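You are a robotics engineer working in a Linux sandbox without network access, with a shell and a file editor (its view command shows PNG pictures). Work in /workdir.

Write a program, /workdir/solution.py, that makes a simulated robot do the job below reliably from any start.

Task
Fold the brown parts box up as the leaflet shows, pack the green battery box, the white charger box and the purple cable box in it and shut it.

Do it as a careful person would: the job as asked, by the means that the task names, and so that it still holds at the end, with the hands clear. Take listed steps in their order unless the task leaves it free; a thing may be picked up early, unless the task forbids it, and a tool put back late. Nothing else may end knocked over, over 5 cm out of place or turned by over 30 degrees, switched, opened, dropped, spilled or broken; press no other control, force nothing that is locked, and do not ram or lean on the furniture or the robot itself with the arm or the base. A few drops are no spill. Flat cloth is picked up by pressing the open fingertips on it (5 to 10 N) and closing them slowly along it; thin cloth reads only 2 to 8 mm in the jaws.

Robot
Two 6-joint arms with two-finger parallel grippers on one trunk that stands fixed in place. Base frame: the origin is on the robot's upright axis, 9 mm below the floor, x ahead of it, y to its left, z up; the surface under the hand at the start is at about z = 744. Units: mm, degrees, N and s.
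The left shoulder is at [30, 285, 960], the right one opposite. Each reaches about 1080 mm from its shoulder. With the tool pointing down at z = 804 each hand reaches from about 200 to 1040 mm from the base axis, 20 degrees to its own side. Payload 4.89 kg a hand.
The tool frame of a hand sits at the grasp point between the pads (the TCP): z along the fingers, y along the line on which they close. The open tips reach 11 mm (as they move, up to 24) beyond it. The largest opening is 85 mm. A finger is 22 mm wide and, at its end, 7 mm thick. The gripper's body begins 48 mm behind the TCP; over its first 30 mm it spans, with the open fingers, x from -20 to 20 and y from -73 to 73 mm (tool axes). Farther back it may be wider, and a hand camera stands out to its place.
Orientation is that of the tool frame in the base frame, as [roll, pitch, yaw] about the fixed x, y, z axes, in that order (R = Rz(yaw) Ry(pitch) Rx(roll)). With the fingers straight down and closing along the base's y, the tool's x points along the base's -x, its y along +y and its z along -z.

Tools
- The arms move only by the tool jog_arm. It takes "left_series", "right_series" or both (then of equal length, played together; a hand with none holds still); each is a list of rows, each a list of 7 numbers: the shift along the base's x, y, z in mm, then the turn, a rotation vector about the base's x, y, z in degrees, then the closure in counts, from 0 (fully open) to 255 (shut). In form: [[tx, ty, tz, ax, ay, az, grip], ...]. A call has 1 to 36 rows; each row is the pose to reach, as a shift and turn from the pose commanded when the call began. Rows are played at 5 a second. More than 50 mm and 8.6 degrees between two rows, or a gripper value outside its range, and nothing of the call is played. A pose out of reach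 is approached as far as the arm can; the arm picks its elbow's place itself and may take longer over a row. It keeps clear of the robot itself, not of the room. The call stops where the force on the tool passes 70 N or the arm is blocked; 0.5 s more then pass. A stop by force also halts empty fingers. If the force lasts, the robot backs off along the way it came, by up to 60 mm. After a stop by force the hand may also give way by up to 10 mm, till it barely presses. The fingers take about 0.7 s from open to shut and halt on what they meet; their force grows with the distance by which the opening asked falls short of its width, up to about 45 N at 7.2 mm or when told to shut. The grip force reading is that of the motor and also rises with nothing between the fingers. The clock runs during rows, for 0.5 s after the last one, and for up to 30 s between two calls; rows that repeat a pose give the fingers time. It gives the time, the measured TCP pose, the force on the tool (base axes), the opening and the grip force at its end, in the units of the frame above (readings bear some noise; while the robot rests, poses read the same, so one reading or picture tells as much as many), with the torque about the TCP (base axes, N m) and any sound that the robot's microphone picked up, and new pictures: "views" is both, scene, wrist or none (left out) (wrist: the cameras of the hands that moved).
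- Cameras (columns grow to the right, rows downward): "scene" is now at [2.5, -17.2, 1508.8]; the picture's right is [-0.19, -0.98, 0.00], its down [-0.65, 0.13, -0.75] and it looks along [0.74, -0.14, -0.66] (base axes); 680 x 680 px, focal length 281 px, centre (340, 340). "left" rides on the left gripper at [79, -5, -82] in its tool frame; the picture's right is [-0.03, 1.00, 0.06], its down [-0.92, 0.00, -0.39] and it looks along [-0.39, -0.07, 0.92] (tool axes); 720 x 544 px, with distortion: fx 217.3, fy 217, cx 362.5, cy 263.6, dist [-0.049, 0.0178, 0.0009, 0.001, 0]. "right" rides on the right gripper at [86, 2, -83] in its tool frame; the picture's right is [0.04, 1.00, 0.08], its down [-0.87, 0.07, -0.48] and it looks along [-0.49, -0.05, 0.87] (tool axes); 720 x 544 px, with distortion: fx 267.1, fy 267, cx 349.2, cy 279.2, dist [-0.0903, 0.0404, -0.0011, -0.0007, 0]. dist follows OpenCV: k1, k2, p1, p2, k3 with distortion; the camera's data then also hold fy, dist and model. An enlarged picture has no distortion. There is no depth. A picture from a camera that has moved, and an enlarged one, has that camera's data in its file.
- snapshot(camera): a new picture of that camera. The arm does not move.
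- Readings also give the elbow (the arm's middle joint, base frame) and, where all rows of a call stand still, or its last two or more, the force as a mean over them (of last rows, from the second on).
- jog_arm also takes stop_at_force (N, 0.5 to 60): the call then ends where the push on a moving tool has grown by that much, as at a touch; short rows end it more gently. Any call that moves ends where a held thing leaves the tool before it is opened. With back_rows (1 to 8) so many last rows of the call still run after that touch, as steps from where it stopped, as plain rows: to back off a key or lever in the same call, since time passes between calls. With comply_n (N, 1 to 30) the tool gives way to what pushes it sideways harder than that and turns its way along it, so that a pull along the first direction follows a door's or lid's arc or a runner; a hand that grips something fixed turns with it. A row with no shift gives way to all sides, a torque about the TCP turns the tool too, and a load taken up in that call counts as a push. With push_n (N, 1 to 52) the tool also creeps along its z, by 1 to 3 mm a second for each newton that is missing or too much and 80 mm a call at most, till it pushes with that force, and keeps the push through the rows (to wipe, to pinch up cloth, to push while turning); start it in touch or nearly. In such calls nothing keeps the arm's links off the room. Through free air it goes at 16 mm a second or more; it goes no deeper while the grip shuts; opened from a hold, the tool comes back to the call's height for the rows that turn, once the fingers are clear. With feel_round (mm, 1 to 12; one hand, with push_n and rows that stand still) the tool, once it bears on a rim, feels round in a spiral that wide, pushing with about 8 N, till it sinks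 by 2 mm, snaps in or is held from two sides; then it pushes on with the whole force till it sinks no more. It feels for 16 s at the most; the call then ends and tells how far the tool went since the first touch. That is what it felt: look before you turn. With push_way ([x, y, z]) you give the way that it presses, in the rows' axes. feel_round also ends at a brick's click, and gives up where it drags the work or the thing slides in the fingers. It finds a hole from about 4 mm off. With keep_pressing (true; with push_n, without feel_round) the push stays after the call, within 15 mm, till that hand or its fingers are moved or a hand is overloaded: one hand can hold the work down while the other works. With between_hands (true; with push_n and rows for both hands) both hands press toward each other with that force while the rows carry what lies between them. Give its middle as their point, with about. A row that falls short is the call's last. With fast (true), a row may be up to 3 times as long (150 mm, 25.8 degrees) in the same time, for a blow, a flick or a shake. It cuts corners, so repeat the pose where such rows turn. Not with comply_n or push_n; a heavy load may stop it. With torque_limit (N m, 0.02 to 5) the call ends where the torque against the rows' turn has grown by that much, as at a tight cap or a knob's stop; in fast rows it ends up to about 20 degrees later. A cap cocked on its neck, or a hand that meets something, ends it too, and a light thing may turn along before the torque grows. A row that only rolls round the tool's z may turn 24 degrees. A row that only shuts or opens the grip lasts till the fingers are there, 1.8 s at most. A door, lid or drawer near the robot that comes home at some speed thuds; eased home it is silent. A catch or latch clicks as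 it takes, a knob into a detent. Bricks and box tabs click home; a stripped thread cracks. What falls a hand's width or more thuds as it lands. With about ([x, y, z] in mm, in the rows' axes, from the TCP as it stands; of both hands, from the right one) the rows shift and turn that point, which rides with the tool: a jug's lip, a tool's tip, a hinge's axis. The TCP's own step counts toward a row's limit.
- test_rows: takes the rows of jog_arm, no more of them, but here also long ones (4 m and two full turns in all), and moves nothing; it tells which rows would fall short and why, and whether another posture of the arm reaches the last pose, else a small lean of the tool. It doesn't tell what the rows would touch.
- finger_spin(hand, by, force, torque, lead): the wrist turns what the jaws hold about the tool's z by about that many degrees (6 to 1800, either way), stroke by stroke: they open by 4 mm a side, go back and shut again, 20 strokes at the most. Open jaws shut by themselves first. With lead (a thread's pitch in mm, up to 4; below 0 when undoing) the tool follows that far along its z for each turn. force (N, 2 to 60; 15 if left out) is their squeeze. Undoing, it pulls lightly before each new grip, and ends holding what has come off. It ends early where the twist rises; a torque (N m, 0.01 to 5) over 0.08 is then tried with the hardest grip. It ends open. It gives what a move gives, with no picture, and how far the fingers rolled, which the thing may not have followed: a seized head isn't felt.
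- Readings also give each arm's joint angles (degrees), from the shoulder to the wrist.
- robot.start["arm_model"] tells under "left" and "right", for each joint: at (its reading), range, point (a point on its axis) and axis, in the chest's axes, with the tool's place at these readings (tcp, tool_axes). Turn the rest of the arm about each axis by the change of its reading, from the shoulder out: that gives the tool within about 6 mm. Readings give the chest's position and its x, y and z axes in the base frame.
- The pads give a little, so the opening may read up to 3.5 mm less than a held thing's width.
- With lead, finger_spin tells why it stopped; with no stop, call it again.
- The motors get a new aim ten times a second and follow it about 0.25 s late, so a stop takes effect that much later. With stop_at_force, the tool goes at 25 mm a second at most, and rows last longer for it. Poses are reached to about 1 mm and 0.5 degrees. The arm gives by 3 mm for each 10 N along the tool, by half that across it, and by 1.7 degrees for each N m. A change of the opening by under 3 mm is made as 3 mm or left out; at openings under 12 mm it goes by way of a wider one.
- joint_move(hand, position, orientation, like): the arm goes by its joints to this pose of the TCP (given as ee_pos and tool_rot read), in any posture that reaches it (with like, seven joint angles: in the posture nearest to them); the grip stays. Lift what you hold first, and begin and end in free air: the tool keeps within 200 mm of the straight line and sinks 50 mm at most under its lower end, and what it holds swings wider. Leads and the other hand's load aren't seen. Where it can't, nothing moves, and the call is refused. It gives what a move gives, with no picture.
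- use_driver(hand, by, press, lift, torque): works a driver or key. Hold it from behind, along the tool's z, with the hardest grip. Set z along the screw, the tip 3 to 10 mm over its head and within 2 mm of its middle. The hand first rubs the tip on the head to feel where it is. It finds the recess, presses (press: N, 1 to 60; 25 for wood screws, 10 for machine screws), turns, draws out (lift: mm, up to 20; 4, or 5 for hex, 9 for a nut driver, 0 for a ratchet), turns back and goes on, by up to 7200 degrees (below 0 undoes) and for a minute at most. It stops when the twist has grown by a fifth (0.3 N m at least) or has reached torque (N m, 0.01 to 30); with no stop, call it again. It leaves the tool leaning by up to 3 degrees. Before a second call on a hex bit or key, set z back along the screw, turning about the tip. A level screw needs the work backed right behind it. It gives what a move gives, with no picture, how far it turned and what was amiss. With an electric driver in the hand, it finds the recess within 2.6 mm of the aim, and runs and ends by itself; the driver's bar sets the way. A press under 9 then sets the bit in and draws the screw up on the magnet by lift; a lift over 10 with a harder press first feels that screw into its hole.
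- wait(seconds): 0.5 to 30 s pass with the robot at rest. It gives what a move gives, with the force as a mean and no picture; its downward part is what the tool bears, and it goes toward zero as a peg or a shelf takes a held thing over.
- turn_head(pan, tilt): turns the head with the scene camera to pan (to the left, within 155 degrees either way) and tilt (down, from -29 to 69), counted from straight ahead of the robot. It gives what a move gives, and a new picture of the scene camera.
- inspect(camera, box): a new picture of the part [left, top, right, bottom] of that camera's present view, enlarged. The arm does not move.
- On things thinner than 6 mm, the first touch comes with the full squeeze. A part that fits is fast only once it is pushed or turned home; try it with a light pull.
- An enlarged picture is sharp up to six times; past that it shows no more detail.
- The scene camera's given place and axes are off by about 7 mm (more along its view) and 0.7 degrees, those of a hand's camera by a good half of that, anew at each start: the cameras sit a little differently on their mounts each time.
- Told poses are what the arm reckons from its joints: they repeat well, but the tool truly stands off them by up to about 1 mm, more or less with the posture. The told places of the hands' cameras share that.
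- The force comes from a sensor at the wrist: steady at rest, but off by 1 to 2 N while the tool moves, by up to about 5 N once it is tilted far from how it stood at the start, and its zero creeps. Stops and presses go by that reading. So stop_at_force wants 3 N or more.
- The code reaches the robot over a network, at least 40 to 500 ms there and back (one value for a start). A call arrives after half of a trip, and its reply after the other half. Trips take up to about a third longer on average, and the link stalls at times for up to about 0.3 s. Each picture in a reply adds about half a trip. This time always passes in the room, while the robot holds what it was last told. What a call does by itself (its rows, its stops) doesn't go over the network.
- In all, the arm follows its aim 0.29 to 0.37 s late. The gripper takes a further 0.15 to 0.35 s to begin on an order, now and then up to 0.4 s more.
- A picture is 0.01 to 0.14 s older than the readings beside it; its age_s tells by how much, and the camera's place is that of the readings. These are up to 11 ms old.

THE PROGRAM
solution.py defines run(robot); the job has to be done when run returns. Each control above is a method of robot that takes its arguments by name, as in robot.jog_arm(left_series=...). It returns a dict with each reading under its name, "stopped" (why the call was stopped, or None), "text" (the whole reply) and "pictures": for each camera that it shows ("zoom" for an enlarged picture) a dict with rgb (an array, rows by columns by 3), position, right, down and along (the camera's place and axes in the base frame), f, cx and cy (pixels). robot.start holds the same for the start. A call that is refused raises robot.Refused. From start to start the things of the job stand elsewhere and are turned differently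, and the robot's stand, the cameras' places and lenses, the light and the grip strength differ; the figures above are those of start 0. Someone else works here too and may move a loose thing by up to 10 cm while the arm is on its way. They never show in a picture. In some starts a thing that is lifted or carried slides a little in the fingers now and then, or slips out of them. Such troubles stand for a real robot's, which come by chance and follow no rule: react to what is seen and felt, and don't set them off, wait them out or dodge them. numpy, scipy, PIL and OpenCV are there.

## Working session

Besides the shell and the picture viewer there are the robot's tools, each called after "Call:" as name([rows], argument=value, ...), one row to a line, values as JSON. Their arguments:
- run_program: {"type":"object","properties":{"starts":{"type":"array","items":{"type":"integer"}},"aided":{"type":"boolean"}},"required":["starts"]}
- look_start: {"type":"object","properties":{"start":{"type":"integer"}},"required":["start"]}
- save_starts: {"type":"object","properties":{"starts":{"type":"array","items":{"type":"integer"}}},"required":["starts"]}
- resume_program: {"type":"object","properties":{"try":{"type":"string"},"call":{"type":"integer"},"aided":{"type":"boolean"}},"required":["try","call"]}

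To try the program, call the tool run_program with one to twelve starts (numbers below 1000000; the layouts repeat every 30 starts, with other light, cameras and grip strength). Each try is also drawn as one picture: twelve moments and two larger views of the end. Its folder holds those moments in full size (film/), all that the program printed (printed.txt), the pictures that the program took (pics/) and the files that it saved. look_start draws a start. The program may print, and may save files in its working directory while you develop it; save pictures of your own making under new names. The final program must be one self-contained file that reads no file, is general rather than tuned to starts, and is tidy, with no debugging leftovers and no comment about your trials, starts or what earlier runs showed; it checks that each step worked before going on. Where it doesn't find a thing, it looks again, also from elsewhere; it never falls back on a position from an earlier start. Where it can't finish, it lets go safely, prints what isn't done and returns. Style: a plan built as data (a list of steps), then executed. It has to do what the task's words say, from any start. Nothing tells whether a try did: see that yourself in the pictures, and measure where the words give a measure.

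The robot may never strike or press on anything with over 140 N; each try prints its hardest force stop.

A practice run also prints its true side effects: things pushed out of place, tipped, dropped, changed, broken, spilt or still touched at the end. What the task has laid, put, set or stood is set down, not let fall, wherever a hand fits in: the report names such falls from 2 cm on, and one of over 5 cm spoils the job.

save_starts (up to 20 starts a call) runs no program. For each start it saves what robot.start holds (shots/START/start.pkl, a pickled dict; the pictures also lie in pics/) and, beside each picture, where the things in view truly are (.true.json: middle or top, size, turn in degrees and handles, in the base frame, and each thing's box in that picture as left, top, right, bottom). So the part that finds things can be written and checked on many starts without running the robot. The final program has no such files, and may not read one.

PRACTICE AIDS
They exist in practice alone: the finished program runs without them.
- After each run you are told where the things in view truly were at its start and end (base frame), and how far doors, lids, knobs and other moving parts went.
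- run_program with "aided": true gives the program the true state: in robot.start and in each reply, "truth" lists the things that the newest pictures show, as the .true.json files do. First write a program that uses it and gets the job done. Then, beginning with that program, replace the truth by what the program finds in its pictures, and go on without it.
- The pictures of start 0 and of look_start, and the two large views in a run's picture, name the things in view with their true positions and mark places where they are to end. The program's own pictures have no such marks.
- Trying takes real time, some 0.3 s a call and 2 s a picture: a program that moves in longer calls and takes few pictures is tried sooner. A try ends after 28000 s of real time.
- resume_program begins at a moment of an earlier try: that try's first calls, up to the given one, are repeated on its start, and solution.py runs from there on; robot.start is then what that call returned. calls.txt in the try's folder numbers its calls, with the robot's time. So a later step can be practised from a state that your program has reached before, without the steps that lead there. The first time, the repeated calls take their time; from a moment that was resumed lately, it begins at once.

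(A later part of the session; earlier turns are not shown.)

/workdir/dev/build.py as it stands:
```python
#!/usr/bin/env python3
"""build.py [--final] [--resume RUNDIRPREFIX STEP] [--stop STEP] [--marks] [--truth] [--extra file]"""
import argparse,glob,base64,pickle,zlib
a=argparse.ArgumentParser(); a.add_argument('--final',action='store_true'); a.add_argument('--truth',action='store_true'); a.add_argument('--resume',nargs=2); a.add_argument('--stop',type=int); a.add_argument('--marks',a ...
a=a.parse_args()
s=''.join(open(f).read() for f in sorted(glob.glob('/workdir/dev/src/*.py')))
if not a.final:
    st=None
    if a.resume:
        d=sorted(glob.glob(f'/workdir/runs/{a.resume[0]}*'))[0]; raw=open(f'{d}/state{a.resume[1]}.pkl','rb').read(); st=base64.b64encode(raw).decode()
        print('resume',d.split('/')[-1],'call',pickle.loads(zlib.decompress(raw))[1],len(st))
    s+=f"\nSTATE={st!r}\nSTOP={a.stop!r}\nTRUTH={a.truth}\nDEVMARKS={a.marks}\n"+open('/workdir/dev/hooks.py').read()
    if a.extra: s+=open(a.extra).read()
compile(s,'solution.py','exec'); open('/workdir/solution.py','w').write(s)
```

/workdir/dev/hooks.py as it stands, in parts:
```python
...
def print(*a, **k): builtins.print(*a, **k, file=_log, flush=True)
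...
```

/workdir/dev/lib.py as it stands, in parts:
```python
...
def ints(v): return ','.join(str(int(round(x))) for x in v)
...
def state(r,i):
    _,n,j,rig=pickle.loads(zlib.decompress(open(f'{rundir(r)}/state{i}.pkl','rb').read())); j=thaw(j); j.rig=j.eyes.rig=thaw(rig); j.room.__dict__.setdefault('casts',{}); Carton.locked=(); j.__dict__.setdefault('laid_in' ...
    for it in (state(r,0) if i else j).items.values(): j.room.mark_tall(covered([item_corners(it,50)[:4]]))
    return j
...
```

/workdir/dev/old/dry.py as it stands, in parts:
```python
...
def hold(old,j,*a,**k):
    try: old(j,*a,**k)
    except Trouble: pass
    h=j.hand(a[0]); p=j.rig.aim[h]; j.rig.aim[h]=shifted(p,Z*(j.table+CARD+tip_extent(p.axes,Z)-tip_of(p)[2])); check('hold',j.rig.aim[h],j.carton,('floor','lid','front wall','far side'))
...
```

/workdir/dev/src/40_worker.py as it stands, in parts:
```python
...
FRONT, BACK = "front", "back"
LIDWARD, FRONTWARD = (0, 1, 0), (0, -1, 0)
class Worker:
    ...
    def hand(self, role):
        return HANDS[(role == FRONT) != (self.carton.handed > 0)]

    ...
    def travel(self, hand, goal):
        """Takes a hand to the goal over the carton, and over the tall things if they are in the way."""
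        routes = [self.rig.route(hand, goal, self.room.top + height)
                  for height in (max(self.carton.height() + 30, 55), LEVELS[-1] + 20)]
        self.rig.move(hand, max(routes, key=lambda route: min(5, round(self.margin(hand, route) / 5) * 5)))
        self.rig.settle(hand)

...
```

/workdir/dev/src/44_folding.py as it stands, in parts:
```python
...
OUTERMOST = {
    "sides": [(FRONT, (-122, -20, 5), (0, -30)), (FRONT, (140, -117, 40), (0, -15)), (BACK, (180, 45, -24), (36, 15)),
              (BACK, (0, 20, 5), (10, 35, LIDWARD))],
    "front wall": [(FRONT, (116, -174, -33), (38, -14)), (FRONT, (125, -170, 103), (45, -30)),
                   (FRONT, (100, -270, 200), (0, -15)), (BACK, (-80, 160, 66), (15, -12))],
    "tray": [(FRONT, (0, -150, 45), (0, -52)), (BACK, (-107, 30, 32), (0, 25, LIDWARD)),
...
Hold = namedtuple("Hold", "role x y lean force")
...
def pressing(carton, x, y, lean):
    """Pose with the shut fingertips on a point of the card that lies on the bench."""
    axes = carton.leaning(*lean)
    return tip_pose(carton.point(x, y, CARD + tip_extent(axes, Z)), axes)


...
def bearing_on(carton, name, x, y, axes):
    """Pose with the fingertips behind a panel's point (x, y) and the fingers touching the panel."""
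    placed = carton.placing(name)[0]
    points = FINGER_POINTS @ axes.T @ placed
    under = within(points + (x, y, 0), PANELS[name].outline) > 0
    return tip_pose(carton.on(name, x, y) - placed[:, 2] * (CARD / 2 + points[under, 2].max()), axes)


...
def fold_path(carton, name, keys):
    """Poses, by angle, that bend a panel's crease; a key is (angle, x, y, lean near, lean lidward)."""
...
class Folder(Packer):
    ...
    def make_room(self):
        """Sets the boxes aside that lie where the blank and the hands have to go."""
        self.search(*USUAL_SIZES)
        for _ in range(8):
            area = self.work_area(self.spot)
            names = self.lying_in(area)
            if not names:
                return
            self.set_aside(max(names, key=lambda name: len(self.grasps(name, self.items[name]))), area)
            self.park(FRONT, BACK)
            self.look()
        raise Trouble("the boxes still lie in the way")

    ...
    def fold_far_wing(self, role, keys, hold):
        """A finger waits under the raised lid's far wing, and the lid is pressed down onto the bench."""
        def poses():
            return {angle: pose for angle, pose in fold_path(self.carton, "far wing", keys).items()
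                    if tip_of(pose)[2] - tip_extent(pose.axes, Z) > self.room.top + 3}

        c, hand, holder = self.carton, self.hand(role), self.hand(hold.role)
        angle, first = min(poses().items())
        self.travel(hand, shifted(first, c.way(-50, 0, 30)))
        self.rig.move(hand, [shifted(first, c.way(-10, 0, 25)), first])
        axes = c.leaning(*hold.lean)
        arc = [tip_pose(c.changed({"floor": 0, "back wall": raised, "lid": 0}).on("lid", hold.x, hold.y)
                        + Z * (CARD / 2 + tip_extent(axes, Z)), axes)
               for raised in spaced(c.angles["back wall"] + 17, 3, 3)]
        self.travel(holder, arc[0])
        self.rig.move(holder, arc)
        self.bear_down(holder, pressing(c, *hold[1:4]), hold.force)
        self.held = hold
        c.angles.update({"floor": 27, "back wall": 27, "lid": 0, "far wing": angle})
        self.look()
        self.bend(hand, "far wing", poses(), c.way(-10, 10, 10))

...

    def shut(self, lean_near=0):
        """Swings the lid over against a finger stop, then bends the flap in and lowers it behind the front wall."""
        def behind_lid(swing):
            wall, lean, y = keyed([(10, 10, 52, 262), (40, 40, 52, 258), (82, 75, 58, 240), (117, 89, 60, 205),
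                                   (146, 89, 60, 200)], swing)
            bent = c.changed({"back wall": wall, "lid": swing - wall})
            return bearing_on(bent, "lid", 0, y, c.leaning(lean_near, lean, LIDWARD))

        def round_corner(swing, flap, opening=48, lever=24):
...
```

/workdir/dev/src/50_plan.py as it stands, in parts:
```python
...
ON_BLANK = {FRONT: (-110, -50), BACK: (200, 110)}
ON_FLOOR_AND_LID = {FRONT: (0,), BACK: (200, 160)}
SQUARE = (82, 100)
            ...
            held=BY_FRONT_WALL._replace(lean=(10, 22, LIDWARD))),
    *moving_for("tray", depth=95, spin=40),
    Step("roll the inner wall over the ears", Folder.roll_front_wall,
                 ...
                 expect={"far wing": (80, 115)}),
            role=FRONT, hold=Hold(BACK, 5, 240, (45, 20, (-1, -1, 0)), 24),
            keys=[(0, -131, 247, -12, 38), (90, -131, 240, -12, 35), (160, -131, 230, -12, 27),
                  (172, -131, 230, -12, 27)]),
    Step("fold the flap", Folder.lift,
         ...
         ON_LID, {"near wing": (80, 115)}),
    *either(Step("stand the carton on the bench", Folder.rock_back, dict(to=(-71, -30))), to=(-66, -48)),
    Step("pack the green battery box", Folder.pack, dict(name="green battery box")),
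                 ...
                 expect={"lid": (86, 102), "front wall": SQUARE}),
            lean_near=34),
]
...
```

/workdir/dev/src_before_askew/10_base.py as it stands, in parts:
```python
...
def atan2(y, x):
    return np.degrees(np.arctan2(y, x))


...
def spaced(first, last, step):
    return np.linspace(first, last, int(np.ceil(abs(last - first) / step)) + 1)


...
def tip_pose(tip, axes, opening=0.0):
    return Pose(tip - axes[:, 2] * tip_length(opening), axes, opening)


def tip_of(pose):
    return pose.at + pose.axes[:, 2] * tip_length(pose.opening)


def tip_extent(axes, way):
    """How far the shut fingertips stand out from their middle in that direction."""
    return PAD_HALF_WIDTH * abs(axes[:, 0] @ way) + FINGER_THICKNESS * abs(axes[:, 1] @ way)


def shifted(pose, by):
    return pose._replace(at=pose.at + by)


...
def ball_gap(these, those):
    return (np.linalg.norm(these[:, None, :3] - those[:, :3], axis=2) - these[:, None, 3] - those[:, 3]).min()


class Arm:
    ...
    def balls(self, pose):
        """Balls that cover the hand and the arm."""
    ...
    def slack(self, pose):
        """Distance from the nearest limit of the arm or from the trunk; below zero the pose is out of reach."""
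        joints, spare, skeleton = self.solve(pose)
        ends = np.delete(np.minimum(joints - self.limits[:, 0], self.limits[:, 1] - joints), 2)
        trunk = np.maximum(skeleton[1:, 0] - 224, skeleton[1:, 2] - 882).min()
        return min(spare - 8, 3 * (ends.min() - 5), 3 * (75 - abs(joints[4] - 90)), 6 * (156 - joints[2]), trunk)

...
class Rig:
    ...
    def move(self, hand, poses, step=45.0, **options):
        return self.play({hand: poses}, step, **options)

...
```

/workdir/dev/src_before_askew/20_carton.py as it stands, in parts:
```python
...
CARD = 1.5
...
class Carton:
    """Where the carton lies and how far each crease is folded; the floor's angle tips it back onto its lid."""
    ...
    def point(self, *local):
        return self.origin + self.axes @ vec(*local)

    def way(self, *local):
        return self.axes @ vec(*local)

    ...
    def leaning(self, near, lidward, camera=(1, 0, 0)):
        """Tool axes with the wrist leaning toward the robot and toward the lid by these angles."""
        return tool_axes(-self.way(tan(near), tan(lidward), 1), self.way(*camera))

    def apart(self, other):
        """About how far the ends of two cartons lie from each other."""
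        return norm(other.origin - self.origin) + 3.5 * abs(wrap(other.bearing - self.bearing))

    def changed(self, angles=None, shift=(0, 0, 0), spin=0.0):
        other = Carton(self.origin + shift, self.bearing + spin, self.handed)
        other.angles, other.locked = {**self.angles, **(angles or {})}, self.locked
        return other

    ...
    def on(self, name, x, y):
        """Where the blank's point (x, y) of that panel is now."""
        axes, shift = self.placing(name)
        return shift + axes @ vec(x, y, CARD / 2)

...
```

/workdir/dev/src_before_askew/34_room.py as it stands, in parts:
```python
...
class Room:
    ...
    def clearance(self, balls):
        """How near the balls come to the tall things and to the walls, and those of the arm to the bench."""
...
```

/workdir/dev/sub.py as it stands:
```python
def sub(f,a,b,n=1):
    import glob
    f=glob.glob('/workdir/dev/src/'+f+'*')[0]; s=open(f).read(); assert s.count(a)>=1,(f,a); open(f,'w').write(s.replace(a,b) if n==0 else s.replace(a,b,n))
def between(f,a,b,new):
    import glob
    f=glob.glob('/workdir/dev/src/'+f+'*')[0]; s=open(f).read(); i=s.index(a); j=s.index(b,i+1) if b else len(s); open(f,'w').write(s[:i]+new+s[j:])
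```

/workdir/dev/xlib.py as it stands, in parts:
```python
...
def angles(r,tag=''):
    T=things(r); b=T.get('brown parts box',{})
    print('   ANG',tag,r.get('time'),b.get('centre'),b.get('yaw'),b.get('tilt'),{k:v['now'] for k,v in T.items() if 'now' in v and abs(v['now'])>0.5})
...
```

```bash
cd /workdir/dev && head -n 24 ../runs/035_start56*/log.txt | cut -c1-130; for d in ../runs/03[1-3]*; do echo -n "$(basename $d): "; awk '/^\[2 /{f=1;next} /^\[3 /{f=0} f' $d/log.txt | grep -o 'mv [-0-9,]*' | tr '\n' ' '; echo; done
```

```text
[0 survey 13 t26] top 741.0/741.0 edge 474,380 walls 1 handed 1
[1 choose_stand 13 t26] 
[102 choose_spot 13 t26] spot 616,292 -51 from 580,494 327 aside ['green', 'white']
  item 19 green  err 0,2,2,-9,-2
  item 19 purple NONE
  pick 32 white  left 90 0 w54.8 ask49.2 got53.5 17.4N
  pick 49 green  left 180 -12 w50.0 ask47.5 got50.0 17.3N
[2 make_room 62 t116] 
  look 80 a97 mv 2,6,-1
[3 drag 95 t164] 
  item 101 green  err -1,0,0,-1,-7
  item 101 purple NONE
[4 make_room 108 t182] 
  look 124 a96 fs=11
[5 break_far_side 124 t214] 
  look 138 a95 ns=78 nfe=-6 nbe=-6
[6 sweep 138 t241] 
  look 154 a92 fs=79 ffe=-10 fbe=-10
[109 sweep 154 t274] 
  look 169 a95 err 0,-2,0 ns=73 nfe=73
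[8 fold_ear 169 t303] 
  look 176 a95 err 1,-2,0 fs=74 ffe=72
[9 fold_ear 176 t320] 
[112 choose_spot 178 t329] spot 691,198 -51 from 616,296 309 aside []
031_start32: mv -4,-1,-3 
031_start33: 
031_start35: 
031_start36: mv -10,-1,-3 
031_start43: mv 4,-1,2 
031_start46: mv 6,1,2 
031_start53: 
031_start58: 
032_start30: mv -3,-4,2 
032_start34: 
032_start38: 
032_start39: mv -8,-3,-1 
032_start40: mv 0,-16,0 
032_start41: mv -7,1,-3 mv -3,1,-1 
032_start44: 
032_start62: mv -1,-1,-3 
033_start45: mv 2,-8,-1 
033_start48: mv 1,-13,1 
033_start49: 
033_start51: 
033_start52: 
033_start54: 
033_start59: mv 5,-4,0 
033_start60: 
033_start68: mv 4,-5,0 
033_start70: mv -3,-13,0 
033_start92: mv 2,-3,-2 
```

```bash
cd /workdir/dev && cat ov.py | head -20; ls ../runs/035_start56*/ | head -5; python3 ov.py 035_start56 look325; grep -n "" ../runs/035_start56*/calls.txt | sed -n 280,296p | cut -c1-200
```

```text
"""ov.py RUN lookNNN: overlay of a look"""
exec(open('/workdir/dev/lib.py').read())
j=state(sys.argv[1],0); d,V=dumped(sys.argv[1],sys.argv[2],j)
print([round(agreement([v],d['got']),2) for v in V],[len(support([v],d['got'])[1]) for v in V],{short(k):round(a) for k,a in d['got'].angles.items() if abs(a)>2})
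show([cv2.copyMakeBorder(overlay(v,d['got']),0,max(0,v.rgb.shape[1]-v.rgb.shape[0]),0,0,0) for v in V],3,500)
calls.txt
film
film.png
item007g.pkl
item007p.pkl
[np.float64(0.91), np.float64(0.89), np.float64(0.95)] [207, 313, 148] {'fw': 33, 'wt': 68, 'ns': 70, 'nfe': 72, 'fs': 74, 'ffe': 70}
280:280 495.6 s inspect
281:281 496.1 s snapshot
282:282 496.5 s snapshot
283:283 499.0 s jog_arm
284:284 500.6 s jog_arm
285:285 501.8 s jog_arm
286:286 503.9 s jog_arm
287:287 505.5 s jog_arm
288:288 506.7 s jog_arm
289:289 507.8 s jog_arm
290:290 516.3 s jog_arm
291:291 518.5 s jog_arm
292:292 518.8 s inspect
293:293 519.1 s snapshot
294:294 519.6 s snapshot
295:295 523.7 s jog_arm
296:296 526.9 s jog_arm
```

View /workdir/dev/v.png

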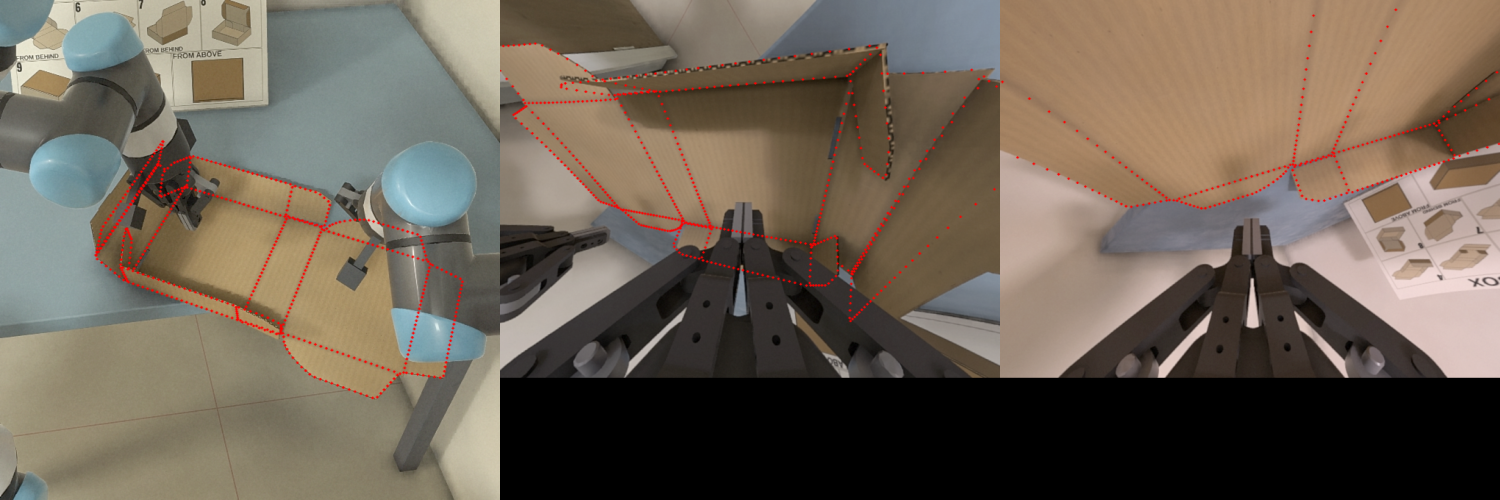

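```bash
cd /workdir/dev && cat > /tmp/e.py <<'E'
exec(open('/workdir/dev/sub.py').read())
sub('44','''        for _ in range(8):
            before = self.carton
            if before.apart(self.spot) < 8:''','''        for allowed in (8, 8, 10, 14, 18, 22, 26, 30):
            before = self.carton
            if before.apart(self.spot) < allowed:''')
sub('50','{FRONT: (0,), BACK: (200, 160)}','{FRONT: (25,), BACK: (200, 175)}')
E
python3 /tmp/e.py; V=1 python3 dry.py 10 035_start56; cat lib.py | head -60
```

```text
 035_start56 [1] B slack 2@226,220,300|37,56,18,74,90,1  spot 55,-89 gw [2] B slack 3@226,212,300|37,56,19,74,90,162  spot 55,-209  [113] B room 8@100,291,200 [114] B room 8@100,291,200 [10] F slack 9@125,-170,25|16,42,149,231,110,55; B room 10@-80,182,91  spot 95,-59  [118] B room 8@100,177,200 [119] B room 4@169,66,199 [120] hands 2@101,65,171; B room 10@174,22,190 [12] B slack -2@-101,30,135|34,74,14,103,70,-52  spot 55,151 pw [16] B slack 8@116,112,142|59,54,92,215,109,7 [134] B slack -5@32,132,107|51,74,10,84,93,-77 [140] B slack -4@0,27,97|46,89,11,142,40,-80import glob,pickle,json,time,sys
for f in sorted(glob.glob('/workdir/dev/src/*.py')): exec(compile(open(f).read(),f,'exec'),globals())
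np.set_printoptions(precision=1,suppress=True,linewidth=200)
class FakeRobot:
    Refused=KeyError
    def __init__(s,start): s.start=start
def shot(s):
    st=pickle.load(open(f'/workdir/shots/{s}/start.pkl','rb')); T={}
    for f in glob.glob(f'/workdir/shots/{s}/pics/*.true.json'): T.update({t['name']:t for t in json.load(open(f))['things']})
    return Rig(FakeRobot(st)),st,T
def show(ims,cols,w=None):
    ims=[np.uint8(np.clip(i*255. if i.dtype!=np.uint8 else i,0,255)) for i in ims]; ims=[np.dstack([i]*3) if i.ndim==2 else i for i in ims]
    w=w or ims[0].shape[1]; h=int(ims[0].shape[0]*w/ims[0].shape[1]); ims=[cv2.resize(i,(w,h),interpolation=cv2.INTER_AREA) for i in ims]
    ims+=[ims[0]*0]*(-len(ims)%cols); cv2.imwrite('/workdir/dev/v.png',np.vstack([np.hstack(ims[i:i+cols]) for i in range(0,len(ims),cols)])[...,::-1])
def survey_data(s):
    rig,st,T=shot(s); D=pickle.load(open(f'/workdir/runs/026_start{s}/data.pkl','rb')); out=[]
    for d in D:
        if d[0]=='touch': touch=d[1]; continue
        rig.reply=d[3]; v=View(d[2],d[1],rig); v.tag=d[0]; v.rgb=d[2]['rgb']; out.append(v); T.update(d[4])
    return rig,out,T,touch
SURVEYS=(1,4,7,10,17,20,25)
import os
def calibrated(s):
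    rig,V,T,touch=survey_data(s); f=f'/tmp/cal{s}.pkl'
    if not os.path.exists(f):
        c,_=spot_blank(V[:3],740); c.origin[2]=touch-2; c,m=calibrate([v for v in V if v.tag in('look','zoom')],c,True); pickle.dump((c.origin,c.bearing,m),open(f,'wb'))
    o,b,m=pickle.load(open(f,'rb'))
    for v in V: v.mounted(m[v.camera])
    return rig,V,T,Carton(o,b,1 if sin(b)<0 else -1)
def overlay(v,c,rgb=None):
    im=np.uint8(255*((v.rgb if rgb is None else rgb)/255)**.75); p=c.marks()[0]
    for q in v.pixels(p[~c.hides(p,v.at)]): cv2.circle(im,tuple(np.int32(np.clip(q,-99,9999)*8)),10,(255,0,0),-1,cv2.LINE_AA,3)
    return im
def start_balls(rig): return np.vstack([rig.arms[h].balls(rig.aim[h]) for h in HANDS])
def item_err(it,b):
    if it is None: return 'NONE'
    k=int(b['size'][1]>b['size'][0]); return ','.join(f'{x:.0f}' for x in [*(it.at-b['centre'])[:2],wrap(it.bearing-b['yaw']-90*k,180),*(it.size[:2]-sorted(b['size'][:2])[::-1])])
def ints(v): return ','.join(str(int(round(x))) for x in v)
def staged(s):
    """Folder for a saved start, from its first pictures and the true places"""
    rig,st,T=shot(s); j=Folder(FakeRobot(st)); b=T['brown parts box']; V=list(j.eyes.first.values()); f=f'/tmp/mounts{s}.pkl'
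    c=Carton((*b['centre'][:2],b['foot_top_z'][0]),b['yaw']+90,1)
    j.room=Room(V,j.eyes.first['scene'],c); c.handed=1 if heading(c.bearing)@j.room.leftward<0 else -1; j.carton=c
    for n in USUAL_SIZES:
        if n in T:
            t=T[n]; k=int(t['size'][1]>t['size'][0]); j.items[n]=Item(vec(*t['centre'][:2],c.origin[2]),t['yaw']+90*k,vec(*sorted(t['size'][:2])[::-1],t['size'][2]))
    return j
import zlib
_h=open('/workdir/dev/hooks.py').read(); exec(_h[_h.index('def thaw'):_h.index('JOB = [')]); exec(_h[_h.index('def short'):_h.index('def true_carton')])
def rundir(r): return sorted(glob.glob(f'/workdir/runs/{r}')+glob.glob(f'/workdir/runs/{r}_*'))[0]
def state(r,i):
    _,n,j,rig=pickle.loads(zlib.decompress(open(f'{rundir(r)}/state{i}.pkl','rb').read())); j=thaw(j); j.rig=j.eyes.rig=thaw(rig); j.room.__dict__.setdefault('casts',{}); Carton.locked=(); j.__dict__.setdefault('laid_in',set()); j.rig.__dict__.setdefault('knocks',0)
    for it in (state(r,0) if i else j).items.values(): j.room.mark_tall(covered([item_corners(it,50)[:4]]))
    return j
def dumped(r,f,j):
    """a look/item dump with its views"""
    d=thaw(pickle.load(open(f'{rundir(r)}/{f}.pkl','rb'))); j.rig.reply=d['reply']; V=[]
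    for n,cam,p in d['shots']:
        p['rgb']=cv2.imread(picfile(r,n))[...,::-1]; v=j.room.balanced(j.eyes.view('scene' if cam=='zoom' else cam,p)); v.rgb=p['rgb']; V.append(v)
    return d,V
```

```bash
cd /workdir/dev && cat > /tmp/t.py <<'E'
exec(open('/workdir/dev/lib.py').read())
j=state('035_start56',0); room=j.room; c=j.carton
def tab(poses,depth,spin,alongs):
    for along in alongs:
        b=atan2(room.inward[1],room.inward[0])-(90+spin)*c.handed; s=Carton(room.point(depth,along),b,c.handed)
        print(depth,spin,along,' '.join(f"{r[0]}{j.rig.arms[j.hand(r)].slack(p):.0f}/{min(99,room.clearance(j.rig.arms[j.hand(r)].balls(p))):.0f}" for r,t,l in poses for p in [tip_pose(s.point(*t),s.leaning(*l))]))
tab(OUTERMOST['lid']+[(BACK,(-66,-21,97),(34,60,LIDWARD)),(BACK,(-46,-21,97),(34,60,LIDWARD))],55,0,(106,121,136,151,166))
for d,sp in ((95,40),(95,35),(85,40),(85,35)): tab(OUTERMOST['tray']+[(BACK,(-101,30,135),(0,25,LIDWARD)),(FRONT,(0,-195,45),(0,-52))],d,sp,(-74,-59,-44))
E
python3 /tmp/t.py
```

```text
55 0 106 f144/85 f195/99 b43/99 b156/53 b165/7 b75/99 b67/-4 b10/99 b30/99
55 0 121 f133/85 f195/99 b35/99 b149/65 b164/20 b66/99 b69/6 b6/99 b25/99
55 0 136 f123/85 f196/99 b26/99 b142/78 b164/33 b57/99 b68/15 b1/99 b20/99
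55 0 151 f113/85 f196/99 b18/99 b134/91 b163/46 b48/99 b68/24 b-5/99 b15/99
55 0 166 f103/85 f196/99 b9/99 b126/99 b163/59 b39/99 b67/34 b-10/99 b9/99
95 40 -74 f110/17 b5/61 b69/30 b-1/63 f115/11
95 40 -59 f112/22 b4/69 b69/40 b-2/72 f118/26
95 40 -44 f115/28 b2/78 b68/49 b-3/81 f121/27
95 35 -74 f104/45 b-10/61 b50/27 b-16/63 f110/47
95 35 -59 f106/54 b-11/69 b50/36 b-17/71 f112/46
95 35 -44 f109/60 b-13/78 b49/46 b-18/80 f115/41
85 40 -74 f110/22 b15/61 b79/30 b9/62 f116/18
85 40 -59 f112/31 b14/70 b79/40 b8/71 f118/32
85 40 -44 f115/37 b12/78 b78/49 b6/81 f121/35
85 35 -74 f104/54 b-0/61 b60/27 b-6/63 f110/54
85 35 -59 f106/63 b-1/69 b60/36 b-7/71 f113/56
85 35 -44 f109/69 b-3/78 b59/46 b-8/80 f115/50
```

```bash
cd /workdir/dev && cat > /tmp/e.py <<'E'
exec(open('/workdir/dev/sub.py').read())
sub('50','depth=95, spin=40','depth=80, spin=42')
sub('50','to=(-66, -48)','to=(-63, -40)')
sub('50','lean_near=34)','x=15, lean_near=34)')
sub('44','def shut(self, lean_near=0):','def shut(self, x=0, lean_near=0):')
sub('44','bearing_on(bent, "lid", 0, y, c.leaning(lean_near','bearing_on(bent, "lid", x, y, c.leaning(lean_near')
E
python3 /tmp/e.py; V=1 python3 dry.py 10 035_start56; echo; python3 build.py --resume 035_start56 117
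```

```text
 035_start56 [1] B slack 2@226,220,300|37,56,18,74,90,1  spot 55,-89 gw [2] B slack 3@226,212,300|37,56,19,74,90,162  spot 55,-209  [113] B room 8@100,291,200 [114] B room 8@100,291,200 [10] F slack 9@125,-170,25|16,42,149,231,110,55; B room 10@-80,182,91  spot 80,-29  [118] B room 8@100,177,200 [119] B room 8@100,177,200 [120] hands -13@92,56,166  spot 55,151 pw [16] B slack 8@116,112,142|59,54,92,215,109,7 [134] B slack 1@35,140,107|51,71,17,87,93,-78
resume 035_start56 call 269 47860
```

```bash
cd /workdir/dev && sed -i 's/{FRONT: (25,), BACK: (200, 175)}/{BACK: (200, 175), FRONT: (25,)}/' src/50_plan.py; V=1 python3 dry.py 8 035_start56; echo; python3 build.py --resume 035_start56 117
```

```text
 035_start56 [1] B slack 2@226,220,300|37,56,18,74,90,1  spot 55,-89 gw [2] B slack 3@226,212,300|37,56,19,74,90,162  spot 55,-209  [114] F travel 5@30,-96,18  spot 80,-29  [120] hands 1@-91,184,124  spot 55,151 pw [134] B slack 1@35,140,107|51,71,17,87,93,-78
resume 035_start56 call 269 47860
```

Call:
resume_program(try="035_start56", call=269, aided=true)

```text
start 56: the program ran to its end; ended at 1136 s after 367 calls; force stops 0; side effects: none; picture: runs/036_start56/film.png
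truly, at the start (base frame, mm): brown parts box middle [580.0, 494.0, 742.0], turned -123.0 degrees; green battery box middle [984.0, 190.0, 749.0], turned -98.0 degrees; brown parts box inside top [581.0, 493.0, 743.0], turned -123.0 degrees; white charger box middle [711.0, 199.0, 754.0], turned -164.0 degrees; purple cable box middle [505.0, 732.0, 750.0], turned 120.0 degrees; brown parts box inner wall middle [444.0, 582.0, 742.0], turned to -0.0 degrees (shut 90.0, open 0.0); brown parts box wall top middle [467.0, 567.0, 742.0], turned to -0.0 degrees (shut 90.0, open 0.0); brown parts box front wall middle [491.0, 551.0, 742.0], turned to -0.0 degrees (shut 90.0, open 0.0); brown parts box left front ear middle [559.0, 658.0, 742.0], turned to -0.0 degrees (shut 90.0, open 0.0); brown parts box left side middle [649.0, 600.0, 742.0], turned to 0.0 degrees (shut 90.0, open 0.0); brown parts box right front ear middle [422.0, 445.0, 742.0], turned to -0.0 degrees (shut 90.0, open 0.0); brown parts box right side middle [511.0, 387.0, 742.0], turned to 0.0 degrees (shut 90.0, open 0.0); brown parts box back wall middle [669.0, 436.0, 742.0], turned to -0.0 degrees (shut 90.0, open 0.0); brown parts box left back ear middle [737.0, 543.0, 742.0], turned to 0.0 degrees (shut 90.0, open 0.0); alcohol spray bottle middle [453.0, 981.0, 845.0], turned -121.0 degrees; brown parts box right back ear middle [599.0, 330.0, 742.0], turned to 0.0 degrees (shut 90.0, open 0.0)
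truly, at the end (base frame, mm): brown parts box middle [444.0, 466.0, 773.0], turned -135.0 degrees; green battery box middle [630.0, 793.0, 749.0], turned -51.0 degrees; brown parts box inside top [445.0, 465.0, 774.0], turned -135.0 degrees; white charger box middle [724.0, 551.0, 754.0], turned -141.0 degrees; purple cable box middle [413.0, 816.0, 750.0], turned 128.0 degrees; brown parts box right lid wing middle [505.0, 238.0, 743.0], turned to 0.0 degrees (shut 90.0, open 0.0); brown parts box lid flap middle [655.0, 254.0, 743.0], turned to 1.3 degrees (shut 90.0, open 0.0); brown parts box lid middle [586.0, 324.0, 743.0], turned to -0.9 degrees (shut 90.0, open 0.0); brown parts box wall top middle [408.0, 503.0, 852.0], turned to 88.6 degrees (shut 90.0, open 0.0); brown parts box front wall middle [399.0, 511.0, 829.0], turned to 89.5 degrees (shut 90.0, open 0.0); brown parts box inner wall middle [402.0, 508.0, 827.0], turned to 90.6 degrees (shut 90.0, open 0.0); brown parts box right back ear middle [449.0, 357.0, 767.0], turned to 89.8 degrees (shut 90.0, open 0.0); brown parts box back wall middle [514.0, 396.0, 743.0], turned to 23.7 degrees (shut 90.0, open 0.0); brown parts box right side middle [379.0, 388.0, 797.0], turned to 89.1 degrees (shut 90.0, open 0.0); brown parts box left lid wing middle [671.0, 403.0, 750.0], turned to 20.2 degrees (shut 90.0, open 0.0); brown parts box left back ear middle [554.0, 460.0, 767.0], turned to 88.4 degrees (shut 90.0, open 0.0)
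truly, parts that move: brown parts box inner wall turns from 90 (shut) to 0 (open) degrees: -0 at the start, -0 to 105.7 on the way, 90.6 at the end; brown parts box wall top turns from 90 (shut) to 0 (open) degrees: -0 at the start, -0 to 110.3 on the way, 88.6 at the end; brown parts box front wall turns from 90 (shut) to 0 (open) degrees: -0 at the start, -0 to 93.8 on the way, 89.5 at the end; brown parts box left front ear turns from 90 (shut) to 0 (open) degrees: -0 at the start, -27.2 to 136.2 on the way, 89.6 at the end; brown parts box left side turns from 90 (shut) to 0 (open) degrees: 0 at the start, 0 to 150 on the way, 89.1 at the end; brown parts box right front ear turns from 90 (shut) to 0 (open) degrees: -0 at the start, -19.8 to 137.8 on the way, 89.6 at the end; brown parts box right side turns from 90 (shut) to 0 (open) degrees: 0 at the start, 0 to 147 on the way, 89.1 at the end; brown parts box back wall turns from 90 (shut) to 0 (open) degrees: -0 at the start, -0.1 to 90.2 on the way, 23.7 at the end
```

```bash
cd /workdir/dev && cat ../runs/036_start56/log.txt | cut -c1-170
```

```text
[118 choose_spot 271 t477] spot 598,354 -93 from 691,200 309 aside []
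[119 make_room 277 t484] 
  look 282 a94 wt=47 nbe=-6 fs=74 fbe=-10
  look 293 a93 mv -7,36,17 fw=41
  look 309 a94 mv -1,11,8
  look 324 a93 mv 0,10,7
  look 339 a95 mv 1,1,3
[120 drag 339 t584] 
   STOP 353 stopped in row 3 (left hand): the held thing left the tool; the commanded pose i
   STOP 355 stopped in row 3 (left hand): the held thing left the tool; the commanded pose i
  look 368 a90 fw=90 wt=73 iw=106 ns=90 nfe=90 fs=89 ffe=90
[12 roll_front_wall 368 t643] 
   NOTE 374 heard click, click
   STOP 374 stopped in row 11 (left hand): the force on the tool changed by as much as was a
  look 379 a90 wt=89 iw=91
[13 seat_tabs 379 t664] 
  look 392 a95 nbe=91
[14 fold_ear 392 t691] 
  look 399 a99 fbe=90
[15 fold_ear 399 t709] 
[125 choose_spot 401 t717] spot 466,479 -51 from 596,350 270 aside ['purpl', 'white']
  item 407 green  err 0,-1,-3,-6,-7
  item 407 purple NONE
  item 407 white  err -2,7,2,-5,-6
  pick 420 white  left 90 0 w54.5 ask48.9 got53.2 17.6N
  pick 438 purple left 0 0 w38.0 ask32.4 got36.8 17.7N
[126 make_room 450 t797] 
  look 466 a99 mv -22,30,-14
  look 481 a99 mv -17,27,-11
  look 496 a99 mv -15,22,-10
  look 512 a99 mv -13,17,-8
  look 526 a99 mv -13,16,-7
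  look 542 a99 mv -8,9,-5
  look 558 a99 mv -6,5,-3
[127 drag 558 t948] 
  look 574 a98 bw=28
[16 lift_back_wall 574 t981] 
  look 584 a40 mv 21,-12,9 err 0,-6,2 floor=24 bw=22 fwg=12!50
fold the far wing: the carton does not look as it should
  look 591 a22 mv 58,5,34 err 33,6,24 floor=0!27 fwg=29!100
fold the far wing: the carton does not look as it should
  look 601 a97 mv 30,-8,10 floor=24 nbe=90!83
  look 607 a93 mv 6,-2,1 fwg=21
fold the far wing: the far wing stands at 20 degrees
  look 623 a82 mv -1,-5,-2 fwg=10!43
  look 629 a92 fwg=20
fold the far wing: the far wing stands at 19 degrees
Not done: fold the far wing; fold the flap; fold the near wing; stand the carton on the bench; pack the green battery box; pack the white charger box; pack the purple cab
```

```bash
cd /workdir/dev; cat > /tmp/e.py <<'E'
exec(open('/workdir/dev/sub.py').read())
sub('50','''keys=[(0, -131, 247, -12, 38), (90, -131, 240, -12, 35), (160, -131, 230, -12, 27),
                  (172, -131, 230, -12, 27)]),''','''keys=[(0, -131, 225, -45, 15), (90, -131, 225, -36, 20), (160, -131, 215, -25, 25),
                  (172, -131, 215, -25, 25)]),''')
E
python3 /tmp/e.py; V=1 SKIP=pack,make_room,check_contents python3 dry.py 30 035_start56 | grep -o '\[13[01]\][^[]*'; sed -n 1,142p src/34_room.py
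```

```text
[130] F slack 6@-181,225,165|-13,65,21,44,86,31; F room -56@-181,225,44 


# ---------------------------------------------------------------- the room

LEVELS = np.arange(30.0, 271, 30)
WALL_GAP = 15.0
# From this far in front of the bench on, a door frame may stand out from a side wall by this much.
FRAME_AHEAD, FRAME_OUT = 288.0, 132.0
# From this height on, a slender thing such as a spray bottle may stand out over its foot by this much.
HEAD_FROM, HEAD_OUT = 165.0, 50.0


def cells_at(points):
    cells = np.clip(np.round((points[..., :2] - MAP_CORNER) / CELL), 0, vec(*MAP_SHAPE) - 1).astype(int)
    return cells[..., 0], cells[..., 1]


def from_corner(one, other):
    """Distance from a quarter plane, given the distances beyond its two sides."""
    return np.hypot(np.maximum(one, 0), np.maximum(other, 0))


def unlike(tones, tone=(0, 0)):
    return np.hypot(tones[..., WARM] - tone[WARM], tones[..., GREEN] - tone[GREEN])


class Room:
    """The bench, what stands on it and the walls round it, from views of the flat blank's surroundings."""

    def __init__(self, views, head_view, blank):
        self.top, self.casts = blank.origin[2], {}
        points = map_points(self.top)
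        card = covered(map(blank.outline, PANELS))
        self.bare, self.card = ~card & (distance_from(card) < 200), vec(0.6, 0, 0)
        maps = [self.balanced(view).tones_at(points) for view in views]
        self.card = np.median(np.concatenate([tones[clear & card] for tones, clear in maps]), axis=0)
        self.bare = sum(clear & self.is_bench(tones) for tones, clear in maps) > 0.7 * sum(clear for _, clear in maps)
        parts = ndimage.label(opened(self.bare, 3) | (distance_from(card) < 16))[0]
        self.bare &= parts == parts[card][0]
        self.find_edges(points, card)
        self.bare |= card & (self.inside(points) > 0)
        self.find_heights(points, views, [clear & self.is_level(tones, card) for tones, clear in maps])
        self.walls = [(side, end + side * WALL_GAP) for side, end in zip((-1, 1), self.ends)
                      if self.corner_shows(head_view, end)]

    def balanced(self, view):
        """The view with its tones counted from the bench's, which undoes its camera's colour cast."""
        tones, clear = view.tones_at(map_points(self.top)[::2, ::2])
        tones = tones[clear & self.bare[::2, ::2]] + view.cast
        if view.camera not in self.casts and len(tones) >= 20:
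            self.casts[view.camera] = np.median(tones[tones[:, WARM] <= np.percentile(tones[:, WARM], 25)], axis=0)
        cast = self.casts.get(view.camera, view.cast)
        bench = tones[unlike(tones, cast) < 0.17]
        if len(bench) >= 20:
            cast = np.median(bench, axis=0)
        view.tones -= cast - view.cast
        view.cast, view.card_warmth = cast, self.card[WARM]
        return view

    def is_bench(self, tones):
        return unlike(tones) < 0.16 * self.card[WARM]

    def is_card(self, tones):
        return (tones[..., WARM] > 0.72 * self.card[WARM]) & (np.abs(tones[..., GREEN] - self.card[GREEN]) < 0.2)

    def is_level(self, tones, card):
        """Cells of a map that show nothing but the plain bench or the blank."""
        rough = cv2.morphologyEx(tones[..., LIGHT], cv2.MORPH_GRADIENT, np.ones((3, 3))) > 0.16
        plain = np.where(card, self.is_card(tones), self.is_bench(tones) & ~rough)
        plain |= np.maximum(distance_from(card), distance_from(~card)) < 12
        return opened(cv2.medianBlur(np.uint8(plain), 3), 9)

    def find_edges(self, points, card):
        columns = np.flatnonzero(self.bare.any(0))
        rows = self.bare.argmax(0)[columns]
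        rim = points[rows, columns][distance_from(card)[rows, columns] > 20]
        if len(rim) < 80:
            raise Trouble("the bench's front edge is not in sight")
        depths = rim @ np.column_stack([heading(a) for a in np.arange(-55, 55, 0.5)])
        votes = (np.abs(depths[:, None] - depths) < 5).sum(1)
        point, angle = np.unravel_index(votes.argmax(), votes.shape)
        rim = rim[np.abs(depths[:, angle] - depths[point, angle]) < 6]
        self.inward = unit(vec(1, -np.polyfit(rim[:, 1], rim[:, 0], 1)[0], 0))
        self.leftward = cross(Z, self.inward)
        self.edge = rim.mean(0) - self.inward * CELL
        depth, along = self.local(points[self.bare])
        self.depth, self.ends = np.percentile(depth, 99.9), np.percentile(along, (0.2, 99.8)) + (-6, 6)

    def find_heights(self, points, views, level_maps):
        """Whatever hides the bench is taken to stand as high as no view sees through it."""
        blocked = opened(~np.any(level_maps, axis=0) & (self.inside(points) > 10), 7)
        self.heights = np.zeros(MAP_SHAPE)
        for level in LEVELS:
            self.heights[blocked] = level
            for view, flat in zip(views, level_maps):
                spread = (view.at[2] - self.top) / max(view.at[2] - self.top - level, 10)
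                row, column = (view.at[:2] - MAP_CORNER) / CELL * (1 - spread)
                blocked &= cv2.warpAffine(np.uint8(flat), np.array([[spread, 0, column], [0, spread, row]]),
                                          MAP_SHAPE[::-1], flags=cv2.WARP_INVERSE_MAP) == 0
            blocked = opened(blocked, 3)
        self.mark_tall()

    def mark_tall(self, low=False):
        """Maps the distances from the tall things and from the slender ones; low marks cells known to be low."""
        self.heights[low & (self.heights <= 150)] = 0
        parts = ndimage.label(self.heights > 60)[0]
        slender = (parts > 0) & (np.bincount(parts.ravel())[parts] * CELL ** 2 < 100 ** 2) & (self.heights > 150)
        self.from_tall, self.from_slender = distance_from(parts > 0) - 10, distance_from(slender)

    def corner_shows(self, view, end):
        """Whether the dark upright line of a room's corner rises behind an end of the bench."""
        tones, clear = view.tones_at(np.array([[self.point(self.depth + WALL_GAP, end + beyond) + Z * up
                                                for beyond in range(-200, 201, 5)] for up in range(100, 800, 20)]))
        light = np.ma.array(tones[..., LIGHT], mask=~clear)
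        dips = np.ma.minimum(light[:, :-20], light[:, 20:]) - light[:, 10:-10]
        return dips.count(0)[30] < 3 or np.ma.median(dips, axis=0)[dips.count(0) >= 3].max() > 0.06

    def local(self, points):
        """How far points lie behind the bench's front edge, and how far to the left along it."""
        return (points - self.edge) @ self.inward, (points - self.edge) @ self.leftward

    def point(self, depth, along):
        return self.edge + self.inward * depth + self.leftward * along

    def inside(self, points):
        depth, along = self.local(points)
        return np.min([depth, self.depth - depth, along - self.ends[0], self.ends[1] - along], axis=0)

    def free(self, points):
        """Level distance from the tall things on the bench."""
        return self.from_tall[cells_at(points)]

    def clearance(self, balls):
        """How near the balls come to the tall things and to the walls, and those of the arm to the bench."""
        points, up = balls[:, :3], balls[:, 2] - self.top
        depth, along = self.local(points)
        from_head = from_corner(self.from_slender[cells_at(points)] - HEAD_OUT, HEAD_FROM - up)
        gaps = [np.maximum(np.minimum(self.free(points), from_head), up - LEVELS[-1]), self.depth + WALL_GAP - depth,
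                np.where(balls[:, 3] > 40, from_corner(up, -depth), np.inf)]
        for off in (side * (wall - along) for side, wall in self.walls):
            gaps += [off, from_corner(depth + FRAME_AHEAD, off - FRAME_OUT)]
        return (np.min(gaps, axis=0) - balls[:, 3]).min()
```

```bash
cd /workdir/dev && cat > /tmp/t.py <<'E'
exec(open('/workdir/dev/lib.py').read())
j=state('035_start56',0); room=j.room; c=j.carton
b=atan2(room.inward[1],room.inward[0])-90; s=Carton(room.point(55,140),b,1); F,B=j.rig.arms['left'],j.rig.arms['right']
holds=[pressing(s,x,y,(45,20,(-1,-1,0))) for x,y in ((5,240),(20,215))]
print([round(B.slack(shifted(h,Z*60))) for h in holds])
for near,lid in ((-12,38),(-12,50),(-12,58),(0,50),(0,56),(-25,35),(-25,45),(-25,55),(-35,15),(-35,30),(-35,45),(-42,10),(-42,30),(-35,-15),(-30,-30)):
    path=fold_path(s,'far wing',[(0,-131,240,near,lid),(90,-131,235,near,lid)])
    ok={a:p for a,p in path.items() if tip_of(p)[2]-tip_extent(p.axes,Z)>room.top+3}; a,p=min(ok.items())
    P=[shifted(p,s.way(-32,0,30)),shifted(p,s.way(-32,0,150)),p,ok[90]]
    print(near,lid,'ang',round(a),'slack',ints([F.slack(q) for q in P]),'room',ints([room.clearance(F.balls(q)) for q in P]),'gap',ints([ball_gap(F.balls(q),B.balls(h)) for h in holds for q in P[2:]]))
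E
python3 /tmp/t.py
```

```text
[115, 111]
-12 38 ang 50 slack 62,39,86,102 room 47,77,72,92 gap 78,63,100,84
-12 50 ang 50 slack 28,10,50,66 room 33,83,61,83 gap 77,59,96,84
-12 58 ang 50 slack 6,-9,27,43 room 29,63,46,67 gap 67,57,52,84
0 50 ang 50 slack 53,35,74,91 room 67,77,59,84 gap 60,39,86,65
0 56 ang 50 slack 33,18,53,70 room 59,63,48,72 gap 64,41,85,68
-25 35 ang 45 slack 35,13,61,78 room 1,37,29,52 gap 105,91,126,111
-25 45 ang 45 slack 12,-8,36,53 room -3,57,25,48 gap 100,84,91,107
-25 55 ang 45 slack -10,-26,12,29 room -2,57,26,45 gap 53,77,38,73
-35 15 ang 45 slack 53,28,81,100 room -42,24,-12,14 gap 121,99,137,115
-35 30 ang 45 slack 20,-2,47,65 room -26,15,-6,17 gap 122,99,132,115
-35 45 ang 45 slack -10,-28,15,32 room -30,27,-7,13 gap 82,98,68,98
-42 10 ang 45 slack 41,18,70,89 room -56,6,-39,-14 gap 121,99,137,114
-42 30 ang 45 slack 2,-19,29,47 room -48,3,-31,-7 gap 121,99,116,115
-35 -15 ang 45 slack 126,101,153,152 room -39,24,-8,17 gap 122,100,137,114
-30 -30 ang 45 slack 123,123,122,122 room -10,29,22,46 gap 122,100,137,113
```

```bash
cd /workdir/dev && cat > /tmp/e.py <<'E'
exec(open('/workdir/dev/sub.py').read())
sub('50','''keys=[(0, -131, 225, -45, 15), (90, -131, 225, -36, 20), (160, -131, 215, -25, 25),
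                  (172, -131, 215, -25, 25)]),''','''keys=[(60, -131, 247, -8, 54), (90, -131, 240, -10, 45), (160, -131, 230, -12, 27),
                  (172, -131, 230, -12, 27)]),''')
sub('50','Hold(BACK, 5, 240,','Hold(BACK, 5, 215,')
E
python3 /tmp/e.py; V=1 SKIP=pack,make_room,check_contents python3 dry.py 30 035_start56 | grep -o '\[13[01]\][^[]*';  python3 build.py --resume 036_start56 16
```

```text
[130] F slack 3@-180,243,169|3,68,18,42,123,58; F room 29@-183,246,85; hands -63@5,170,166 
resume 036_start56 call 574 47716
```

```bash
cd /workdir/dev && cat > /tmp/t.py <<'E'
exec(open('/workdir/dev/lib.py').read())
j=state('035_start56',0); room=j.room; c=j.carton
b=atan2(room.inward[1],room.inward[0])-90; s=Carton(room.point(55,145),b,1); F,B=j.rig.arms['left'],j.rig.arms['right']
def arc(x,y,lean):
    axes=s.leaning(*lean); return [tip_pose(s.changed({'back wall':r}).on('lid',x,y)+Z*(CARD/2+tip_extent(axes,Z)),axes) for r in (45,30,18,0)]
for near,lid in ((-12,38),(-12,48),(-8,54),(-22,42),(-22,48),(-28,30),(-28,-10),(-25,-30),(-20,-45)):
    path=fold_path(s,'far wing',[(0,-131,247 if lid>0 else 200,near,lid),(90,-131,247 if lid>0 else 200,near,lid)])
    ok={a:p for a,p in path.items() if tip_of(p)[2]-tip_extent(p.axes,Z)>room.top+3}; a,p=min(ok.items())
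    print(near,lid,'room',ints([room.clearance(F.balls(q)) for q in (p,shifted(p,s.way(-35,0,30)))]),*[ints([ball_gap(F.balls(p),B.balls(h)) for h in [shifted(arc(*H)[0],Z*60),*arc(*H)]]) for H in ((5,240,(45,20,(-1,-1,0))),(5,215,(45,20,(-1,-1,0))),(15,240,(52,20,(-1,-1,0))),(5,240,(45,20)))])
E
python3 /tmp/t.py
```

```text
-12 38 room 71,40 5,41,83,80,81 -1,43,79,91,92 11,53,95,98,100 5,41,83,96,100
-12 48 room 61,33 -28,-3,38,70,81 -41,-3,32,60,95 -26,8,49,82,100 -28,-3,38,70,103
-8 54 room 51,39 -39,-26,14,45,77 -57,-29,7,34,73 -43,-17,24,56,95 -39,-26,14,45,87
-22 42 room 35,4 -18,4,44,75,100 -31,2,37,65,102 -10,19,59,90,118 -18,4,44,75,117
-22 48 room 33,2 -35,-21,18,47,88 -47,-26,9,35,72 -28,-6,32,62,104 -35,-21,18,47,88
-28 30 room 21,-5 13,41,81,109,116 3,40,75,102,124 25,58,97,128,133 13,41,81,112,125
-28 -10 room 15,-18 97,94,111,130,128 91,97,110,127,123 108,105,120,138,138 99,96,111,130,129
-25 -30 room 42,5 108,97,116,134,129 94,90,107,124,123 117,106,124,142,139 107,96,114,132,130
-20 -45 room 65,35 122,101,118,134,130 104,88,104,118,124 129,109,125,140,140 121,99,115,131,131
```

```bash
cd /workdir/dev && grep -n 'for raised in' src_before_askew/44*; cat > /tmp/e.py <<'E'
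exec(open('/workdir/dev/sub.py').read())
sub('50','''keys=[(60, -131, 247, -8, 54), (90, -131, 240, -10, 45),''','''keys=[(60, -131, 245, -14, 48), (90, -131, 240, -12, 42),''')
sub('50','Hold(BACK, 5, 215, (45, 20,','Hold(BACK, 10, 240, (48, 20,')
between('44','''        angle, first = min(poses().items())''','''        self.rig.move(holder, arc)''','''        axes = c.leaning(*hold.lean)
        arc = [tip_pose(c.changed({"floor": 0, "back wall": raised, "lid": 0}).on("lid", hold.x, hold.y)
                        + Z * (CARD / 2 + tip_extent(axes, Z)), axes)
               for raised in spaced(c.angles["back wall"] + 12, 3, 3)]
        self.travel(holder, arc[0])
        angle, first = min(poses().items())
        self.travel(hand, shifted(first, c.way(-50, 0, 30)))
        self.rig.move(hand, [shifted(first, c.way(-10, 0, 25)), first])
''')
E
cat sub.py; python3 /tmp/e.py; sed -n '/def fold_far_wing/,/def rock_back/p' src/44*; V=1 SKIP=pack,make_room,check_contents python3 dry.py 30 035_start56 033_start60 031_start53 031_start43 | grep -o '\[1\(30\|7\)\][^[]*'
```

```text
315:                        + Z * (CARD / 2 + tip_extent(axes, Z)), axes) for raised in spaced(60, 3, 3)]
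def sub(f,a,b,n=1):
    import glob
    f=glob.glob('/workdir/dev/src/'+f+'*')[0]; s=open(f).read(); assert s.count(a)>=1,(f,a); open(f,'w').write(s.replace(a,b) if n==0 else s.replace(a,b,n))
def between(f,a,b,new):
    import glob
    f=glob.glob('/workdir/dev/src/'+f+'*')[0]; s=open(f).read(); i=s.index(a); j=s.index(b,i+1) if b else len(s); open(f,'w').write(s[:i]+new+s[j:])
    def fold_far_wing(self, role, keys, hold):
        """A finger waits under the raised lid's far wing, and the lid is pressed down onto the bench."""
        def poses():
            return {angle: pose for angle, pose in fold_path(self.carton, "far wing", keys).items()
                    if tip_of(pose)[2] - tip_extent(pose.axes, Z) > self.room.top + 3}

        c, hand, holder = self.carton, self.hand(role), self.hand(hold.role)
        axes = c.leaning(*hold.lean)
        arc = [tip_pose(c.changed({"floor": 0, "back wall": raised, "lid": 0}).on("lid", hold.x, hold.y)
                        + Z * (CARD / 2 + tip_extent(axes, Z)), axes)
               for raised in spaced(c.angles["back wall"] + 12, 3, 3)]
        self.travel(holder, arc[0])
        angle, first = min(poses().items())
        self.travel(hand, shifted(first, c.way(-50, 0, 30)))
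        self.rig.move(hand, [shifted(first, c.way(-10, 0, 25)), first])
        self.rig.move(holder, arc)
        self.bear_down(holder, pressing(c, *hold[1:4]), hold.force)
        self.held = hold
        c.angles.update({"floor": 27, "back wall": 27, "lid": 0, "far wing": angle})
        self.look()
        self.bend(hand, "far wing", poses(), c.way(-10, 10, 10))

    def rock_back(self, to):
[130] F slack 3@-149,214,299|0,57,19,35,118,54; F room 14@-185,245,43; hands -11@-185,245,43; F travel 28@-179,240,85 
[17] B travel 26@-189,243,39 
[17] B travel 26@-189,243,39 
[17] B travel 26@-189,243,39 
```

```bash
cd /workdir/dev && sed -i 's/(60, -131, 245, -14, 48)/(60, -131, 245, -13, 47)/' src/50_plan.py && sed -i 's/shifted(first, c.way(-50, 0, 30))/shifted(first, c.way(-44, 0, 35))/' src/44_folding.py;  V=1 SKIP=pack,make_room,check_contents python3 dry.py 30 035_start56 033_start60 | grep -o '\[1\(30\|7\)\][^[]*'; python3 build.py --resume 036_start56 16
```

```text
[130] F slack 8@-179,245,168|1,65,23,47,117,54; F room 24@-179,245,88; hands -1@-179,245,48; F travel 30@-179,245,88 
[17] B travel 22@-183,243,44 
resume 036_start56 call 574 47716
```

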